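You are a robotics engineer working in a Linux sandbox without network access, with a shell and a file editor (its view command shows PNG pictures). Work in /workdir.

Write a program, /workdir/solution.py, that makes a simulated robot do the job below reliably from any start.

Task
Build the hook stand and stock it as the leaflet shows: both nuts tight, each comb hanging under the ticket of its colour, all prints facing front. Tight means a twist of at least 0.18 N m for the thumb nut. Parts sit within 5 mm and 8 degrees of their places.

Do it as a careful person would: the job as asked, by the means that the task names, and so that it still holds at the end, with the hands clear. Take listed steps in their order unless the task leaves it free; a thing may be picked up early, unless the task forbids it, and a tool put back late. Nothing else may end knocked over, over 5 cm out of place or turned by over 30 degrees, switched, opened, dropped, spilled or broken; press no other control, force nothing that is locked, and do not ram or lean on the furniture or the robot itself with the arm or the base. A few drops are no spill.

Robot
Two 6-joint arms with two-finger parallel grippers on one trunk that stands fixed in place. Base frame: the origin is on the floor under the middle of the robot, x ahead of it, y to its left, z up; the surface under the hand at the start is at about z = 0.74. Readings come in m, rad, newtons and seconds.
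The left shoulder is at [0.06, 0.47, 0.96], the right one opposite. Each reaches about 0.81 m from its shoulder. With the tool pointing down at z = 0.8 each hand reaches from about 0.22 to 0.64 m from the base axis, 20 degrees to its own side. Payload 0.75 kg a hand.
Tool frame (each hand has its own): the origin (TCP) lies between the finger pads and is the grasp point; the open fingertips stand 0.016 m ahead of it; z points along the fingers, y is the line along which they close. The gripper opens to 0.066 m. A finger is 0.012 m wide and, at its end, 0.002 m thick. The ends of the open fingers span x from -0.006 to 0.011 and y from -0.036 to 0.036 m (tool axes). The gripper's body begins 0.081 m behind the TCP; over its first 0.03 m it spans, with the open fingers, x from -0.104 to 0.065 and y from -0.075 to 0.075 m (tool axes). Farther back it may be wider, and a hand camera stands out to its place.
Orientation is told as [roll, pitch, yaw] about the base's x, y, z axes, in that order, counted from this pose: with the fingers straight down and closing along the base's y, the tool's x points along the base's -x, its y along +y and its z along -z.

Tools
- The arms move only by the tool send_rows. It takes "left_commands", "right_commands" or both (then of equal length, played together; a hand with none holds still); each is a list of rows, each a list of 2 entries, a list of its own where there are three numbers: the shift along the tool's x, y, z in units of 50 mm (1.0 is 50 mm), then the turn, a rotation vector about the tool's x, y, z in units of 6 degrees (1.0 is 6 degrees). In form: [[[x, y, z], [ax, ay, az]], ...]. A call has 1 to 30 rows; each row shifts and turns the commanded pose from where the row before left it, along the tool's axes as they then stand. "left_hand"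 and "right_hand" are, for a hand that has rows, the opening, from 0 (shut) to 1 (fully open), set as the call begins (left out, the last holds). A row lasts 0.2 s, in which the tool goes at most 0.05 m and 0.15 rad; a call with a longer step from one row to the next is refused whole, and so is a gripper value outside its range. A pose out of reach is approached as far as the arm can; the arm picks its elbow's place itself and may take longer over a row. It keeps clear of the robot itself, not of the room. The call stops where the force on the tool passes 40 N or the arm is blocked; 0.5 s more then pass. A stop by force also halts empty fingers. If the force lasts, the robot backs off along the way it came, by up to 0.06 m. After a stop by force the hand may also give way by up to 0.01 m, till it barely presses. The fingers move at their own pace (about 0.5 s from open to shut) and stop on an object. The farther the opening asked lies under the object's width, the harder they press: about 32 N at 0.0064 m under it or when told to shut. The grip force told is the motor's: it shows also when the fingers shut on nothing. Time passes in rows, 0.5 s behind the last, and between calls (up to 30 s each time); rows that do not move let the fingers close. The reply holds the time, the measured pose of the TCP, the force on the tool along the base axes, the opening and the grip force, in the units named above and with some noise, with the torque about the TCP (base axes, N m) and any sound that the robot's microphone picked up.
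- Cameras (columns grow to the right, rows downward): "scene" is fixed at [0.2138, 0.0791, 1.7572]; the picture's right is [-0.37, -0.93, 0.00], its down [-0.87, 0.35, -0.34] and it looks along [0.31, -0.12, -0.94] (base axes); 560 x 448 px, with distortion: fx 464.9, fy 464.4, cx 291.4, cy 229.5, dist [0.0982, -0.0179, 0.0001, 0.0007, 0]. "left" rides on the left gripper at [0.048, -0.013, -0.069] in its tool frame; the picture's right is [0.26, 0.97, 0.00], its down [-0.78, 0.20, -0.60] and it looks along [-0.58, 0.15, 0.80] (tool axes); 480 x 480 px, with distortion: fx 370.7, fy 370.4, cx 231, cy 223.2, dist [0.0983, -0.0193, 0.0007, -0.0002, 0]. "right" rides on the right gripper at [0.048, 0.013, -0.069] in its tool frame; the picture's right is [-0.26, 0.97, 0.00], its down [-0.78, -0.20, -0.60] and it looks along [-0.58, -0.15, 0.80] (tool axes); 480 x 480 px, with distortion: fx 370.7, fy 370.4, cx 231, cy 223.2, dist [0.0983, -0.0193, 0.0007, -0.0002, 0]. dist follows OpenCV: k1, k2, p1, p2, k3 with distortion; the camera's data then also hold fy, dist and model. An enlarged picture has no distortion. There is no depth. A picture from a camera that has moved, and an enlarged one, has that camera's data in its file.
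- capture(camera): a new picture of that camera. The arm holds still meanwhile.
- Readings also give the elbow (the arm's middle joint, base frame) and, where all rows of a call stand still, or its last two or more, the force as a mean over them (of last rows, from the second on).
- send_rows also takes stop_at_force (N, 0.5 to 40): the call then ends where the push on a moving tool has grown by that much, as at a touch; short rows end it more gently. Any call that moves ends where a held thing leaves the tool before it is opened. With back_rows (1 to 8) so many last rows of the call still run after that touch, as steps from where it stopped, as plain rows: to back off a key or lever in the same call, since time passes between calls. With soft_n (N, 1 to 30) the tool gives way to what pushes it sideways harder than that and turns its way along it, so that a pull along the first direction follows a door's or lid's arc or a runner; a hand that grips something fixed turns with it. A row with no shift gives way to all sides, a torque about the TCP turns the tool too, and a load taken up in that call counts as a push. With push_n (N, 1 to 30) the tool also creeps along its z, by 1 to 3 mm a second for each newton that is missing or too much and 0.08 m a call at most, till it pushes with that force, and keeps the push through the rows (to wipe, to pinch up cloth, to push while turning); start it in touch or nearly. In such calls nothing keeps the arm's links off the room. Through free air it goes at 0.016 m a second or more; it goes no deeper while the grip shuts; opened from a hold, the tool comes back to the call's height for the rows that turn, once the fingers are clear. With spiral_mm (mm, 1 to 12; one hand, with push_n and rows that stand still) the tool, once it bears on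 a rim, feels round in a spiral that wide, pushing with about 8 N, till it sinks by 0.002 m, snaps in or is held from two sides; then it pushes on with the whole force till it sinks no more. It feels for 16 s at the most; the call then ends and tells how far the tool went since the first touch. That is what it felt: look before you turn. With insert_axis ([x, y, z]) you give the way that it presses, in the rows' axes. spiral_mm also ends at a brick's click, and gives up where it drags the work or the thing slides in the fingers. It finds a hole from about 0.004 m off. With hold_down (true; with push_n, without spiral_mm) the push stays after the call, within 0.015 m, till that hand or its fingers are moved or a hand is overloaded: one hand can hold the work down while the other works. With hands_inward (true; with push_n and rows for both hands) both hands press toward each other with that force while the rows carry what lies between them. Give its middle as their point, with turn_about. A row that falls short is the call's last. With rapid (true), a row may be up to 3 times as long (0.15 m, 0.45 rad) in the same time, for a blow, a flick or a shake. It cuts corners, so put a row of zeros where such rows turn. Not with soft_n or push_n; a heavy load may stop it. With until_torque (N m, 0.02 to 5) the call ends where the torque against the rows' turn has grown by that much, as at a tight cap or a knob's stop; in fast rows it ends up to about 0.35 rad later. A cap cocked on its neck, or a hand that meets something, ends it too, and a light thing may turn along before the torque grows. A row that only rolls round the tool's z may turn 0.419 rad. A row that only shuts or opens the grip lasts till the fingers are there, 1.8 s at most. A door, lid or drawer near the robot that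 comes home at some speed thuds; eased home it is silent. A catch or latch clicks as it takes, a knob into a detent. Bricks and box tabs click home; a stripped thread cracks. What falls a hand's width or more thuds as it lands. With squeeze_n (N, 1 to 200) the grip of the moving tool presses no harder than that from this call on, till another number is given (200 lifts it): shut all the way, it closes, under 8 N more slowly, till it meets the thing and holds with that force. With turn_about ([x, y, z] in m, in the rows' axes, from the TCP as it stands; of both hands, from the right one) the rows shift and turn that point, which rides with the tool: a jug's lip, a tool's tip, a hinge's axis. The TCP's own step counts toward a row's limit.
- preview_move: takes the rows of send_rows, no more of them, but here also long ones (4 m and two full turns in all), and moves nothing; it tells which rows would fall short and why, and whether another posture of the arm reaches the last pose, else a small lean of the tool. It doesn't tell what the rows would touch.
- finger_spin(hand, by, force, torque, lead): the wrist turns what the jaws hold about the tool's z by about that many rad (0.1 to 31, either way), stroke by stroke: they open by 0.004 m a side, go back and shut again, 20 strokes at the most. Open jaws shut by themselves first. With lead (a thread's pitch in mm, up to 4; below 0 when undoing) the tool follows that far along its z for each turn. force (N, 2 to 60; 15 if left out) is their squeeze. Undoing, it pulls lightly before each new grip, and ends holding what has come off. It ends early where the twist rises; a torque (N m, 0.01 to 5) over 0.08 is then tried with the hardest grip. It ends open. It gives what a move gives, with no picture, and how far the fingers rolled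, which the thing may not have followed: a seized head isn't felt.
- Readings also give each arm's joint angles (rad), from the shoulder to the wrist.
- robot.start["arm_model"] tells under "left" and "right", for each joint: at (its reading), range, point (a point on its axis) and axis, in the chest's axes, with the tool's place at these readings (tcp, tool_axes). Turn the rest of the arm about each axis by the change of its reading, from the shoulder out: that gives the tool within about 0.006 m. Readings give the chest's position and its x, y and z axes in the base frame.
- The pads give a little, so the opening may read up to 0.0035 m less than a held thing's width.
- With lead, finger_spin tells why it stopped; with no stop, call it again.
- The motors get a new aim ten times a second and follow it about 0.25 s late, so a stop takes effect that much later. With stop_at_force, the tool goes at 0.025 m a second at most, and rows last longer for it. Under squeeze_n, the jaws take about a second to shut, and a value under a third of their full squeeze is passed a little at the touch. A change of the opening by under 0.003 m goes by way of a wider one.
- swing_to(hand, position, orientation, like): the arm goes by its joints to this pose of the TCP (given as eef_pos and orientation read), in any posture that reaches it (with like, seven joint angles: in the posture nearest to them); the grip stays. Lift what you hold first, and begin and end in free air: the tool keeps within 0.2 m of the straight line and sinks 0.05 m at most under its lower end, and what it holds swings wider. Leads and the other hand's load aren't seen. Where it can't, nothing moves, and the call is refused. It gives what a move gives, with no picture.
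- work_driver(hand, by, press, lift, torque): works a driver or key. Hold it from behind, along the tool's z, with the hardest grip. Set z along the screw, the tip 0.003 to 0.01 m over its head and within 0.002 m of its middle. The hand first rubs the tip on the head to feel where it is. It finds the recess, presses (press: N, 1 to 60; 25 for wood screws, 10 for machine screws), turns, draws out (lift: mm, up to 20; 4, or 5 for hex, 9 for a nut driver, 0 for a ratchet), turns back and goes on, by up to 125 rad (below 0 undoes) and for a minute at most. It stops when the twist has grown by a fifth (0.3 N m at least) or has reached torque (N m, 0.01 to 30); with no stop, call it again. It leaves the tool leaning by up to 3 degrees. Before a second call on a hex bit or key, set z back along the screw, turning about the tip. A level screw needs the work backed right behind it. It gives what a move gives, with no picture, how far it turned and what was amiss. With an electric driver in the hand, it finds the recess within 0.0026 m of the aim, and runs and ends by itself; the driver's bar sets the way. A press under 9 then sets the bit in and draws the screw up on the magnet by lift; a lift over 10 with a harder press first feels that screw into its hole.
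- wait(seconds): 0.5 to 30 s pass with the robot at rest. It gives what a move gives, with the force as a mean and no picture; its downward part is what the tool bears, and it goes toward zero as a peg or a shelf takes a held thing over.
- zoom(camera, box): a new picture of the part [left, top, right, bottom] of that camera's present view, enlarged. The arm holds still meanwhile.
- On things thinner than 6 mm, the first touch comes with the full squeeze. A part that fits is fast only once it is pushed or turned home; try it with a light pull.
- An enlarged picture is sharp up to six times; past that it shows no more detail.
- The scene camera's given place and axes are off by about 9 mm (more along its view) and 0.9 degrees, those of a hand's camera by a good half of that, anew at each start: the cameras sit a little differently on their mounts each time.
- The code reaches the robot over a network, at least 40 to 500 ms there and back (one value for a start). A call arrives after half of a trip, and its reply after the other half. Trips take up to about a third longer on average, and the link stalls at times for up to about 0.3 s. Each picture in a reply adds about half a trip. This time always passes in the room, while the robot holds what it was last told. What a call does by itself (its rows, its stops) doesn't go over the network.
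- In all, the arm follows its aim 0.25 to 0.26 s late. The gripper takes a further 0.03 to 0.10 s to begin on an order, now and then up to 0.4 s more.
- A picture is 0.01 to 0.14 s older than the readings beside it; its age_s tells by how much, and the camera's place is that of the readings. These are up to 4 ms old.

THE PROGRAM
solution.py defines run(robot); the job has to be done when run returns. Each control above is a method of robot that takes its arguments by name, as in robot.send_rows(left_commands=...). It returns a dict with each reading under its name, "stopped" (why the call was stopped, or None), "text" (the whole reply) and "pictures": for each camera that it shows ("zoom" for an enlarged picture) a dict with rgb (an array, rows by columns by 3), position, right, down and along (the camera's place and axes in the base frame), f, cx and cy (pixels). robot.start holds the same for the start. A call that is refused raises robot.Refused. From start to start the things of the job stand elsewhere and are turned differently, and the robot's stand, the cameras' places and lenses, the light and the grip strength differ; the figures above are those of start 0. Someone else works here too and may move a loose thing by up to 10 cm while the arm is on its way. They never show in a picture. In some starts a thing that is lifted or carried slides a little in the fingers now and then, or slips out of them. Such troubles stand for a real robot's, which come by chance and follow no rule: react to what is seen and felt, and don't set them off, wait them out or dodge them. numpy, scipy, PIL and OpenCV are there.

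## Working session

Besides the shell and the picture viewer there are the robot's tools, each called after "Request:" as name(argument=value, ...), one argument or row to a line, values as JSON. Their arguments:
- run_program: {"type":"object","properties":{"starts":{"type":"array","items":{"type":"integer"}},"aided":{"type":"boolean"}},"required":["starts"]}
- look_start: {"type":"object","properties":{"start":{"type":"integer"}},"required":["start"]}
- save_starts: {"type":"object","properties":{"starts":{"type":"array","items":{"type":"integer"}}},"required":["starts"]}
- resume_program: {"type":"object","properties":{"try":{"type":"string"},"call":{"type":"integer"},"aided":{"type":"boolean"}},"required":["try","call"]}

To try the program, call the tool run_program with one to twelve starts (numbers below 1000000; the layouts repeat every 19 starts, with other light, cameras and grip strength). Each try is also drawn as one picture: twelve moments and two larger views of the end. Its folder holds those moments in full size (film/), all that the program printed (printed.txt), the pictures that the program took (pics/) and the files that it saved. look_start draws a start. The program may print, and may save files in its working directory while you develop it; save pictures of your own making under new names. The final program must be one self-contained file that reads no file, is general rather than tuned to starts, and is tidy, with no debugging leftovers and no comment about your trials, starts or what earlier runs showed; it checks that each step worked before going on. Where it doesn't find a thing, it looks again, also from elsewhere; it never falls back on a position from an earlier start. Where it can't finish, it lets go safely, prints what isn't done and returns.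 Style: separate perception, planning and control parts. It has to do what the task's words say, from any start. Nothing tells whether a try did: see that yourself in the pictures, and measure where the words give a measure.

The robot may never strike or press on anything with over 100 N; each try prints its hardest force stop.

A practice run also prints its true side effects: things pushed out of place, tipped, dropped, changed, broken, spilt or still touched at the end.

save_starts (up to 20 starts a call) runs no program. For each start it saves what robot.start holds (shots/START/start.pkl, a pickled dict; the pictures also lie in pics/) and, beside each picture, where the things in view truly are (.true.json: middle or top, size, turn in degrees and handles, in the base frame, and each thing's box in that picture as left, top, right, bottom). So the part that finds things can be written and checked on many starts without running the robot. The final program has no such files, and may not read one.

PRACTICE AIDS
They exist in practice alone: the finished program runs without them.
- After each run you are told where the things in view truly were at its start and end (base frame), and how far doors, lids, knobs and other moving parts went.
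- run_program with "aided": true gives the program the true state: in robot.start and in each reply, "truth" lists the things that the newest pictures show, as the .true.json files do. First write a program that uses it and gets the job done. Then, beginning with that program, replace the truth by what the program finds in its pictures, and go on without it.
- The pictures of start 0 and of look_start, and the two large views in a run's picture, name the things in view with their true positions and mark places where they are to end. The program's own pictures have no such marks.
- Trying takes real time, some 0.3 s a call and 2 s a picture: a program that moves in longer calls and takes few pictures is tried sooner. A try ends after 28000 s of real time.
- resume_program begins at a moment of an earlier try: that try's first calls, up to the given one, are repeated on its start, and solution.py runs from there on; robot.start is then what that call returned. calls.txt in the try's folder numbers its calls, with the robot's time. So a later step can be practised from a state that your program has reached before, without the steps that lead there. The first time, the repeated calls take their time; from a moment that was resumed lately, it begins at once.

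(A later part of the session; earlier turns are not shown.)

```bash
cd /workdir; cat src/e_plan.py
```

```text
# ======================================================================================
# Planning: grasps, routes for the parts, paths for the arms, places to watch from
# ======================================================================================

STANDOFF, LOOK_WIDTH = 45 * MM, 56 * MM

Grasps = namedtuple("Grasps", "poses widths costs")
# A part goes from a source to a place: the hand's pose on the part, and how wide the jaws open at either end.
Move = namedtuple("Move", "cost part arm grasp width place openings source", defaults=[None])


def back(distance):
    return pose((0, 0, -distance))


class Blocks:
    """Shapes at their places as six-sided blocks, each with the room that it wants round it."""

    def __init__(self, items):
        self.corners = np.concatenate([apply(T, shape.hulls) for shape, T, _ in items])
        self.normals = np.concatenate([shape.hull_normals @ T[:3, :3].T for shape, T, _ in items])
        self.room = np.concatenate([np.full(len(shape.hulls), room * MM) for shape, _, room in items])
        self.low, self.high = self.corners.min(1), self.corners.max(1)

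    @classmethod
    def of(cls, frames):
        return cls([(frame.shape, frame.world, 0) for frame in frames])

    def clearance(self, other, far=12 * MM):
        """The least gap to other blocks beyond the room wanted, or far if it is more than that."""
        room = self.room[:, None] + other.room
        rough = np.maximum(self.low[:, None] - other.high, other.low - self.high[:, None]).max(2)
        i, j = np.nonzero(rough - room < far)
        if not len(i):
            return far
        own, their = self.normals[i], other.normals[j]
        skew = unit(cross(own[:, :3, None], their[:, None, :3]).reshape(-1, 9, 3) + 1e-9)
        axes = np.concatenate([own, their, skew], 1).transpose(0, 2, 1)
        own, their = self.corners[i] @ axes, other.corners[j] @ axes
        gaps = np.maximum(own.min(1) - their.max(1), their.min(1) - own.max(1)).max(1)
        return min(far, (np.maximum(gaps, rough[i, j]) - room[i, j]).min())


def cheapest_way(picking, placing, tolls, ends, waits):
    """The cost and the legs (picks, place, hold) of the cheapest way from the first place to an end.

    The costs of picking and placing are given for each place and hold. With waits, the first move leads to no end.
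    """
    left = np.where(ends, 0, np.inf)
    for _ in range(2 - waits):
        left = np.where(ends, 0, tolls + (picking + (placing + left[:, None]).min(0)).min(1))
    onward, stop, legs = placing + left[:, None], 0, []
    ahead = np.where((ends & waits)[:, None], np.inf, onward)
    cost = (picking[0] + ahead.min(0)).min()
    while cost < np.inf and not ends[stop]:
        hold = (picking[stop] + ahead.min(0)).argmin()
        legs.append((1, stop, hold))
        stop, ahead = ahead[:, hold].argmin(), onward
        legs.append((0, stop, hold))
    return cost, legs


class Planner:
    """Chooses how things are to be done; it moves nothing."""
    RELAY_COST, CONTENT, MOST_CHECKS = 2.5, 4.5, 1200

    def __init__(self, world, arms, eyes):
        self.world, self.arms, self.eyes = world, arms, eyes
        self.grasp_sets, self.reserved, self.failed = {}, [], []

    def other(self, arm):
        return self.arms[1 - self.arms.index(arm)]

    def obstacles(self, *without, also=()):
        world = self.world
        things = [thing for thing in world.things() if set(without).isdisjoint(thing.chain())]
        held = [arm.held for arm in self.arms if arm.hand not in also]
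        return Blocks.of([thing for thing in things if thing not in held] + world.bounds + list(also))

    @staticmethod
    def gripper(arm, T, width, room=(6.0, 1.5)):
        fingers = [(finger.shape, T @ pose((0, sign * width / 2, 0)), room[1])
                   for finger, sign in zip(arm.fingers, (1, -1))]
        return [(arm.hand.shape, T, room[0])] + fingers

    def body(self, arm, T, width, room=(6.0, 1.5)):
        limbs = arm.links.chain(arm.calibration.true_joints(T))
        root = arm.calibration.mounts()[0]
        return self.gripper(arm, T, width, room) + [(limb.shape, root @ P, 15) for limb, P in zip(arm.limbs, limbs)]

    def grasps(self, part):
        """All poses of a hand on a part in which it touches the part with the fingertips alone."""
        if part.kind not in self.grasp_sets:
            found, blocks = [], Blocks([(part.shape, np.eye(4), 0)])
            pinch = PINCH * (UP if part.kind == "nut" else 1)
            for site, flip, angle in itertools.product(KINDS[part.kind].sites, (1, -1), range(0, 360, 10)):
                across, along = site.axis * flip, rot(site.axis * angle * DEG) @ unit(site.axis * site.axis[2] - UP)
                rotation = np.column_stack([np.cross(across, along), across, along])
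                T, width = pose(np.multiply(site.point, MM) - rotation @ pinch, rotation), site.width * MM
                trials = [(0, width + 2 * MM)] + [(d * MM, width + 10 * MM) for d in (0, 15, 30)]
                if all(Blocks(self.gripper(self.arms[0], T @ back(d), w, (5.0, 0.3))).clearance(blocks, MM) > 0
                       for d, w in trials):
                    found.append((T, width, site.cost))
            self.grasp_sets[part.kind] = Grasps(*map(np.array, zip(*found)))
        return self.grasp_sets[part.kind]

    def misgivings(self, arm, part):
        """For each grasp, its own cost and what the failures of grasps like it add."""
        grasps = self.grasps(part)
        costs = grasps.costs.copy()
        for move in self.failed:
            if move.part is part and move.arm is arm:
                costs += 1.2 * (np.abs(grasps.poses - move.grasp).max((1, 2)) < 0.2)
        return costs

    def efforts(self, arm, part, place, grasps=None):
        """For each grasp, how awkward it is to hold the part at a place; infinite where the arm cannot."""
        grasps, seat = self.grasps(part).poses if grasps is None else grasps, place.pose()
        hands = seat @ grasps
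        strain = arm.strain(np.stack([hands, hands @ back(STANDOFF), place.pose(place.length) @ grasps])).max(0)
        tilt = np.arccos(np.clip(-hands[:, 2, 2], -1, 1))
        lever = apply(seat, part.shape.balance) - hands[:, :3, 3] - hands[:, :3, :3] @ PINCH
        torque = np.abs((cross(lever, UP) * hands[:, :3, 1]).sum(1)) * KINDS[part.kind].weight / (30 * MM)
        lowest = (hands[:, 2, :3] @ arm.hand.shape.hulls.reshape(-1, 3).T).min(1) + hands[:, 2, 3]
        allowed = (strain < 1) & (tilt < 1.6) & (lowest > TABLE_HEIGHT + 6 * MM)
        if part.kind == "nut" and place.depth:
            allowed &= (grasps[:, 2, 2] < -0.99) & (arm.calibration.true_joints(hands)[:, 5] < 0)
        return np.where(allowed, 2.5 * strain ** 2 + 0.4 * tilt ** 2 + torque, np.inf)

    def room(self, arm, part, place, grasp, width, obstacles, picking):
        """What the nearness of other things costs at one end of a move, and the best opening there."""
        hand = place.pose() @ grasp
        marks = np.union1d(place.marks[1:], [place.length / 2])
        least = min(Blocks(self.body(arm, place.pose(s) @ grasp, width)).clearance(obstacles) for s in marks)
        if picking:
            looking = Blocks(self.body(arm, hand @ back(STANDOFF), max(LOOK_WIDTH, width + 10 * MM), (10.0, 5.0)))
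            least = min(least, looking.clearance(obstacles))
        options = [(np.inf, 0.0)]
        for extra, cost in ((18 * MM, 0.0), (10 * MM, 0.25)) if least > 0 else ():
            opening = min(width + extra, arm.FULL_WIDTH)
            gap = min(least, *(Blocks(self.body(arm, hand @ back(d * MM), opening)).clearance(obstacles)
                               for d in (0, 12, 28, 45)))
            if gap > 0:
                options.append((cost + 1.5 * (1 - gap / (12 * MM)) ** 2, opening))
        return min(options)

    def toll(self, part, relay, *surroundings):
        """What it costs to let a part wait in a place; a loose spot costs more, above all a cramped one."""
        if relay.depth:
            return self.RELAY_COST
        above = Blocks([(SHAPES["head room"], pose(relay.pose()[:3, 3]), 0)])
        return self.RELAY_COST + KINDS[part.kind].weight + 0.9 * any(above.clearance(near, MM) < 0 for near in surroundings)

    def journey(self, part, source, relays, goals, obstacles, later=None):
        """The first move on a part's easiest way to a goal, by up to two relays; or None.

        With later obstacles, the part is to wait at its first relay and to go on among those.
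        The room for the hand is guessed at first, and is worked out only along the way that seems best.
        """
        grasps, waits, later = self.grasps(part), later is not None, later or obstacles
        places = [source] + [place.turned(place.seat @ turn) for place in relays + goals for turn in part.turns]
        ends = np.arange(len(places)) > len(relays) * len(part.turns)
        tolls = np.repeat([self.toll(part, relay, obstacles, later) for relay in relays], len(part.turns))
        tolls = np.concatenate([[np.inf], tolls, np.zeros(ends.sum())])
        holds = list(itertools.product(self.arms, range(len(grasps.poses))))
        own = np.concatenate([self.misgivings(arm, part) for arm in self.arms])
        efforts = np.array([np.concatenate([self.efforts(arm, part, place) for arm in self.arms]) for place in places])
        rooms, openings = np.full((2, *efforts.shape), np.nan), {}
        for check in range(self.MOST_CHECKS):
            placing, picking = efforts + np.where(np.isnan(rooms), 0.15 + 0.002 * check, rooms)
            cost, legs = cheapest_way(picking + own, placing, tolls, ends, waits)
            if cost == np.inf:
                return None
            leg = next((leg for leg in [legs[0], legs[-1], *legs] if leg not in openings), None)
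            if leg is None:
                arm, k = holds[legs[0][2]]
                return Move(cost, part, arm, grasps.poses[k], grasps.widths[k], places[legs[1][1]],
                            (openings[legs[0]], openings[legs[1]]), source)
            picks, stop, (arm, k) = *leg[:2], holds[leg[2]]
            near = later if stop and (picks or ends[stop]) else obstacles
            rooms[leg], openings[leg] = self.room(arm, part, places[stop], grasps.poses[k], grasps.widths[k], near, picks)
            tolls[stop] += 0.05 * (rooms[leg] == np.inf and not ends[stop])
        return None

    def source(self, part, obstacles):
        """The place that a part must be taken from, or None if it carries something or cannot be got free.

        A loose part that lies under something is drawn out sideways first.
        """
        def gaps(place):
            return np.array([Blocks([(part.shape, place.pose(s), 0)]).clearance(obstacles, MM)
                             for s in np.arange(place.length, place.depth + 5 * MM, -6 * MM)])

        source = part.place.turned(part.local)
        if self.world.load(part):
            return None
        if gaps(source).min() > -MM:
            return source
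        for length in (25, 45, 70, 95) * (not source.depth):
            shifts = [about_z(bearing * DEG) @ [length, 0, 2] for bearing in range(0, 360, 30)]
            ways = [Place(source.parent, source.seat, 0, [shift, shift + 20 * UP]) for shift in shifts]
            best = max(ways, key=lambda way: gaps(way).sum())
            if gaps(best)[:5].min() > 0 and np.all(np.diff(np.minimum(gaps(best), 0)) < MM):
                return best
        return None

    def route(self, part, targets):
        """The first move on the best way of a part to one of these places, by way of others if need be; or None."""
        obstacles = self.obstacles(part)
        source = self.source(part, obstacles)
        move = source and self.journey(part, source, [], targets, obstacles)
        if source and not (move and move.cost < self.CONTENT):
            move = self.journey(part, source, self.relays(part, targets, obstacles), targets, obstacles) or move
        return move

    def relays(self, part, targets, obstacles):
        """The places, other than these targets, in which a part can wait."""
        places = [place for place in self.world.vacancies(part.kind) if part.kind != "nut"
                  and all(gap_between(place.pose(), target.pose())[0] > 0.01 for target in targets)
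                  and (place.parent is not self.world.table or part.kind == "hook")]
        return places + (self.spots(part, obstacles) if part.kind not in FLAT else [])

    def tidying(self):
        """The next move that takes a hook that lies about back to its rail, if there is one."""
        rail = [place for place in self.world.vacancies("hook") if place.parent is self.world.table]
        moves = (self.route(hook, rail) for hook in self.world.of_kind("hook") if hook.parent and not hook.place.depth)
        return next(filter(None, moves), None)

    def unloading(self, move, again):
        """Where a part that is still held after a mishap goes: to its place again, to wait, or just down."""
        part, arm = move.part, move.arm
        obstacles, grasp = self.obstacles(part), inv(part.local)
        holders = [place for place in self.world.vacancies(part.kind) if place.parent is self.world.table]
        for places in ([move.place] * again, self.relays(part, [move.place], obstacles), holders, self.spots(part, obstacles)):
            places = [place.turned(place.seat @ turn) for place in places for turn in part.turns]
            efforts = np.array([self.efforts(arm, part, place, grasp[None])[0] for place in places])
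            for k in np.argsort(efforts)[:min(30, np.isfinite(efforts).sum())]:
                cost, opening = self.room(arm, part, places[k], grasp, move.width, obstacles, False)
                if cost < np.inf:
                    return move._replace(grasp=grasp, place=places[k], openings=(opening, opening))
        raise Trouble(f"there is no place to put the {part.name} down")

    def spots(self, part, obstacles):
        """Free places on the table and the mats where a part can be set down."""
        world, found = self.world, []
        lies = [T for T in part.lies if tilt_of(T) < (0.01 if part.kind != "hook" else 1.6)]
        lies = lies if part.kind not in FLAT else [np.eye(4)]
        yaws, step = {"bar": ((0, 90), 35), "hook": (range(0, 360, 45), 60)}.get(part.kind, ((0,), 45))
        across = [*range(-5, 470, step), *range(-5 - step, -440, -step), -458, 470]
        along = [*range(-136, 130, step), *(-125, -114) * (part.kind == "nut")]
        for x, y, yaw, lie in itertools.product(along, across, yaws, lies):
            T = world.table.world @ at(x, y, 0, yaw) @ lie
            corners = apply(T, part.shape.bounds)
            middle = corners.mean(0)
            corners += unit(corners - middle) * 10 * MM
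            grounds = [world.ground(corner) for corner in corners]
            kit = apply(inv(world.table.world), corners) / MM
            if np.ptp(grounds) < MM and kit[:, 0].min() > TABLE_FRONT and kit[:, 1].min() > TABLE_END:
< truncated lines 261-298 >
...ept]
        for part in filter(in_the_way, stuck):
            raise Trouble(f"the {part.name} cannot be put out of the base's way")
        self.reserved = []
        return None

    def base_goal(self):
        """Where the stand faces the robot with all its places in reach of the hands."""
        x, y, _ = apply(inv(self.world.table.world), [0.38, 0.0, TABLE_HEIGHT]) / MM
        return self.world.table.world @ at(max(x, TABLE_FRONT + 80), np.clip(y, MATS_Y[1][1] + 186, MATS_Y[0][0] - 186))

    def base_way(self):
        """Poses that lead the base to its goal. A wide turn is made midway between the mats.

        Half a turn goes the way round in which the arm that has farther to reach ends up with the nearer end.
        """
        start, goal = self.world.base.world, self.base_goal()
        yaw, turn = yaw_of(start), wrap(yaw_of(goal) - yaw_of(start))
        stops = [(*start[:2, 3], yaw), (*goal[:2, 3], yaw + turn)]
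        if abs(turn) > 25 * DEG:
            x, y, _ = apply(self.world.table.world, np.array([8, (MATS_Y[0][0] + MATS_Y[1][1]) / 2, 0]) * MM)
            if abs(turn) > 160 * DEG and turn * y < 0:
                turn -= np.sign(turn) * 2 * np.pi
            stops[1:] = [(x, y, yaw), (x, y, yaw + turn), (*goal[:2, 3], yaw + turn)]
        way = stops[:1]
        for first, last in zip(stops, stops[1:]):
            change = np.subtract(last, first)
            count = round((np.linalg.norm(change[:2]) + 0.17 * abs(change[2])) / 0.015)
            way += [first + change * (k + 1) / count for k in range(count)]
        return np.array([pose((x, y, TABLE_HEIGHT), about_z(yaw)) for x, y, yaw in way])

    def coverage(self, arm, way):
        """For each grasp on the base, its cost and how many poses of a way the arm can follow with it."""
        base = self.world.base
        hands = way[:, None] @ self.grasps(base).poses
        strain = np.maximum(arm.strain(hands), arm.strain(hands @ back(STANDOFF)))
        jumps = np.abs(np.diff(arm.calibration.true_joints(hands), axis=0, prepend=np.nan)).max(2) > 0.6
        costs = 0.5 * self.efforts(arm, base, base.place.turned(base.local)) + self.grasps(base).costs
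        return costs, np.cumprod((strain < 0.95) & ~jumps, 0).sum(0)

    def tow(self, arm, index, way, obstacles):
        """A hand's part in sliding the base, and the hand's blocks for as long as it has room on the way."""
        base, bodies = self.world.base, []
        grasp, width = self.grasps(base).poses[index], self.grasps(base).widths[index]
        with_load = Blocks.of([thing for thing in self.world.things() + self.world.bounds if thing is not base])
        cost, opening = self.room(arm, base, base.place.turned(base.local), grasp, width, with_load, True)
        for T in way if cost < np.inf else ():
            body = Blocks([item for d in (0, STANDOFF) for item in self.body(arm, T @ grasp @ back(d), opening, (10, 3))])
            if body.clearance(obstacles, MM) < 0:
                break
            bodies.append(body)
        return Move(cost, base, arm, grasp, width, base.place, (opening, opening)), bodies

    def slide(self, way):
        """The grips that take the heavy base farthest along a way, and the poses that they cover.

        The last grasp of each arm stands for none: one hand alone only draws the base nearer, by its middle.
        """
        obstacles, points = self.obstacles(self.world.base), self.grasps(self.world.base).poses[:, :2, 3]
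        (left, left_counts), (right, right_counts) = (self.coverage(arm, way) for arm in self.arms)
        costs = np.full((len(points) + 1,) * 2, np.inf)
        costs[:-1, :-1] = (left[:, None] + right + 1.0 / (np.linalg.norm(points[:, None] - points, axis=2) + 0.01)
                           + np.linalg.norm(points[:, None] + points, axis=2) / 0.12)
        costs[:-1, -1], costs[-1, :-1] = (cost + 16 + np.abs(points[:, 1]) / 0.02 for cost in (left, right))
        counts, tows = np.minimum.outer(np.append(left_counts, 5), np.append(right_counts, 5)), {}
        for _ in range(400):
            scores = np.where(counts >= min(3, len(way)), costs - 0.4 * counts, np.inf)
            pair = np.unravel_index(scores.argmin(), scores.shape)
            if scores[pair] == np.inf:
                break
            team, count = [(arm, k) for arm, k in zip(self.arms, pair) if k < len(points)], counts[pair]
            for arm, k in set(team) - set(tows):
                line = counts[k] if arm is self.arms[0] else counts[:, k]
                tows[arm, k] = self.tow(arm, k, way[:line.max()], obstacles)
                np.minimum(line, len(tows[arm, k][1]), out=line)
            if counts[pair] == count and len(team) == 2:
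                apart = [a.clearance(b, MM) > 0 for a, b in zip(*(tows[member][1] for member in team))]
                counts[pair] = np.cumprod(apart).sum()
            if counts[pair] == count:
                return [tows[member][0] for member in team], way[:count]
        raise Trouble("there is no way to slide the base")

    def posture(self, arm, joints, width):
        """An arm on its way, with what it holds."""
        upper, fore, T = arm.calibration.chain(joints)
        items = self.gripper(arm, T, width, (6.0, 3.0)) + [(limb.shape, P, 15) for limb, P in zip(arm.limbs, (upper, fore))]
        return Blocks(items + ([(arm.held.shape, T @ arm.held.local, 4)] if arm.held else []))

    def path(self, arm, goal, width, margin):
        """Postures that lead to the goal by straight legs, which away from the ends keep a margin; or None."""
        obstacles, ends = self.obstacles(also=self.other(arm).body), [arm.joints, goal]
        tight = [min(self.posture(arm, end, width).clearance(obstacles) - MM, 0) for end in ends]
        if tight[1] < -5 * MM:
            return None
        nodes = ends + [via for end in ends for via in self.vias(arm, end)] + [self.parking(arm)]
        marks = [apply(arm.calibration.tool(end), PINCH) for end in ends]

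        def free(a, b):
            shift, turn = gap_between(arm.links.tool(a), arm.links.tool(b))
            count = int((shift + 0.17 * turn + 0.1 * np.abs(b - a).max()) / (12 * MM)) + 2
            for share in sorted(np.linspace(0, 1, count), key=lambda share: (share * 7 + 0.5) % 1):
                joints = a + (b - a) * share
                tip = apply(arm.calibration.tool(joints), PINCH)
                need = min(margin, *(least + 0.3 * max(np.linalg.norm(tip - mark) - 15 * MM, 0)
                                      for least, mark in zip(tight, marks)))
                if self.posture(arm, joints, width).clearance(obstacles, margin + MM) < need:
                    return False
            return True

        def length(a, b):
            return 0.3 + np.abs((b - a) * [2, 2, 1.5, 0.7, 0.7, 0.7]).max()

        done, queue = set(), [(0.0, 0.0, [0])]
        while queue:
            _, cost, trail = heapq.heappop(queue)
            if trail[-1] in done or (len(trail) > 1 and not free(nodes[trail[-2]], nodes[trail[-1]])):
                continue
            if trail[-1] == 1:
                return [nodes[k] for k in trail[1:]]
            done.add(trail[-1])
            for k in set(range(len(nodes))) - done:
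                total = cost + length(nodes[trail[-1]], nodes[k])
                heapq.heappush(queue, (total + (k != 1) * length(nodes[k], goal), total, trail + [k]))
        return None

    @staticmethod
    def vias(arm, joints):
        """Postures above and behind a posture, with the hand turned the same way."""
        T = arm.calibration.tool(joints)
        inward = unit((arm.links.shoulder - T[:3, 3] + T[:3, 2] * arm.links.hand) * [1, 1, 0])
        shifts = [UP * up + inward * pull for up, pull in ((0.04, 0.005), (0.09, 0.02), (0.15, 0.05), (0.24, 0.12))]
        shifts += [-T[:3, 2] * 0.06, [-0.06, 0, 0.02], inward * 0.12 + UP * 0.06]
        vias = [arm.calibration.joints_for(shifted(T, shift)) for shift in shifts]
        return [via for via in vias if arm.links.strain(via) < 1.3 and np.abs(via - joints).max() < 1.3]

    def parking(self, arm):
        """A folded posture in which the arm hides least of the table from the scene camera."""
        spots = np.array(list(itertools.product(np.arange(0.25, 0.7, 0.04), np.arange(-0.56, 0.57, 0.04), [0.76])))
        camera, options = self.eyes.scene_camera.world, []
        seen = apply(inv(camera), spots)
        for waist in (-0.3, 0.1, 0.5, 0.9, 1.3, 1.7):
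            joints = np.array([arm.sign * waist, -0.6, 1.95, 0.0, 1.6, 0.0])
            body = [Frame("", T, None, frame.shape) for frame, T in zip(arm.body, arm.links.chain(joints))]
            hidden = (Caster(camera, body).cast(seen[:, :2] / seen[:, 2:])[0] < 8).sum()
            options.append((hidden + 3 * waist, joints))
        return min(options, key=lambda option: option[0])[1]

    def viewpoints(self, arm, point, distances, heights):
        """Poses of a hand whose camera looks at a point: the easiest one for each place of the camera."""
        found = []
        for distance, height, bearing in itertools.product(distances, heights, range(0, 360, 20)):
            along = about_z(bearing * DEG) @ about_y(height * DEG) @ X
            right = unit(np.cross(along, UP))
            camera = pose(point - along * distance, np.column_stack([right, np.cross(along, right), along]))
            hands = np.array([camera @ at(yaw=roll) for roll in range(0, 360, 30)]) @ inv(arm.camera.local)
            strain = arm.strain(hands) + 0.1 * np.abs(arm.calibration.true_joints(hands) - arm.joints).max(1)
            found += [[hands[k] for k in np.argsort(strain)[:4] if strain[k] < 0.9]]
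        return [hands for hands in found if hands]

    def inspections(self, arm):
        """Poses, well clear of all things, from which a hand's camera sees its own side of the kit in different ways."""
        obstacles, chosen = self.obstacles(also=self.other(arm).body), []
        for x, y in ((0, 290), (110, 280), (60, 120), (0, 210)):
            point = apply(self.world.table.world, np.array([x, arm.sign * y, 20]) * MM)
            hands = [T for group in self.viewpoints(arm, point, (0.27,), (45, 65)) for T in group
                     if Blocks(self.body(arm, T, arm.FULL_WIDTH, (45.0, 45.0))).clearance(obstacles, MM) > 0]
            if hands:
                postures = arm.calibration.true_joints(np.array(hands))
                known = arm.calibration.true_joints(np.array([arm.hand.world, *chosen]))
                novelty = np.linalg.norm(postures[:, None] - known, axis=2).min(1)
                chosen.append(hands[np.argmin(np.abs(novelty - 1.3) + arm.links.strain(postures))])
        return chosen

    def rounds(self, first):
        """Arms and points of the table to look at in a search, beginning with this point if there is one."""
        points = apply(self.world.table.world, np.array(list(itertools.product((-80, 130), range(-400, 500, 200), [0]))) * MM)
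        points = points[np.argsort(points[:, 1], kind="stable")]
        for point in ([] if first is None else [first]) + list(points):
            for arm in self.arms:
                if arm.sign * point[1] > -0.1:
                    yield arm, point

    def outlooks(self, arm, point, heights):
        """Poses, well clear of all things, from which a hand's camera looks at a point."""
        obstacles = self.obstacles(also=self.other(arm).body)
        for hands in self.viewpoints(arm, point, (0.28,), heights):
            yield from itertools.islice((T for T in hands if Blocks(
                self.body(arm, T, arm.FULL_WIDTH, (35.0, 35.0))).clearance(obstacles, MM) > 0), 1)

    def overlook(self, arm, point):
        """An easy pose from which a hand's camera looks down at a point as steeply as it can; or None."""
        for height in (75, 55, 38):
            if hands := list(self.outlooks(arm, point, (height,))):
                return min(hands, key=arm.strain)
        return None

    def vantage(self, arm, parts):
        """The pose from which a hand's camera shows these parts best; or None."""
        middle = np.mean([apply(part.world, part.shape.middle) for part in parts], 0)
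        fit, options = Fit([self.eyes.lenses[arm]], parts, self.eyes.scenery(), {arm.hand: doubt(1, 1)}), [(0.0, None)]
        for T in list(self.outlooks(arm, middle, (20, 40, 65))):
            with arm.imagined(T):
                fit.sample()
            options.append((sum(fit.count(part) ** 0.5 for part in parts), T))
        return max(options, key=lambda option: option[0])[1]

    def lookout(self, watcher, part, place, avoid=None):
        """Where the free hand best sees a held part at the mouth of a place; None if it may stay where it is."""
        worker, eyes = self.other(watcher), self.eyes
        hands = [place.pose(s) @ inv(part.local) for s in (0, place.length)]
        hands += [hands[0] @ back(STANDOFF)]
        busy = Blocks([item for T in hands for item in self.body(worker, T, 0.04, (12.0, 12.0))])
        obstacles, tips = self.obstacles(also=worker.body), apply(place.pose(place.depth), part.tips)
        carriers = place.parent.chain()[:-1]
        free = {part: eyes.doubt_of(part), worker.hand: doubt(2, 0.3), watcher.hand: doubt(2, 0.3)}
        free.update({carrier: eyes.doubt_of(carrier) for carrier in carriers[:1]})
        fit = Fit([], [part, *(carriers or self.world.mats)], eyes.scenery(), free, limit=80)

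        def foresee(*views):
            fit.views = views
            return fit.foresee()

        def blur(T, others=None):
            with watcher.imagined(T):
                others = foresee(eyes.lenses[worker], *eyes.foreseen(None, tips)) if others is None else others
                fit.normal = np.eye(len(others)) + 0.3 * others + foresee(*eyes.foreseen(watcher, tips))
            return np.mean([np.linalg.norm(fit.spread(part, place.parent, tip)[:3] * [1, 1, 0.5]) for tip in part.tips])

        def clear(T):
            blocks = Blocks(self.body(watcher, T, watcher.FULL_WIDTH, (22.0, 22.0)))
            return blocks.clearance(obstacles, MM) > 0 and blocks.clearance(busy, MM) > 0

        hands = [T for group in self.viewpoints(watcher, tips.mean(0), (0.2, 0.3), (12, 30, 50))
                 for T in itertools.islice(filter(clear, group), len(tips))
                 if avoid is None or gap_between(T, avoid)[0] > 0.06]
        with watcher.imagined(watcher.calibration.tool(self.parking(watcher))):
            usual = foresee(eyes.lenses[worker], *eyes.foreseen(None, tips))
        options = [(blur(T), T) for T in sorted(hands, key=lambda T: blur(T, usual))[:8]]
        if avoid is None and clear(watcher.hand.world):
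            options.append((0.8 * blur(watcher.hand.world), None))
        if not options:
            raise Trouble(f"there is no place from which to watch the {part.name}")
        return min(options, key=lambda option: option[0])[1]
```

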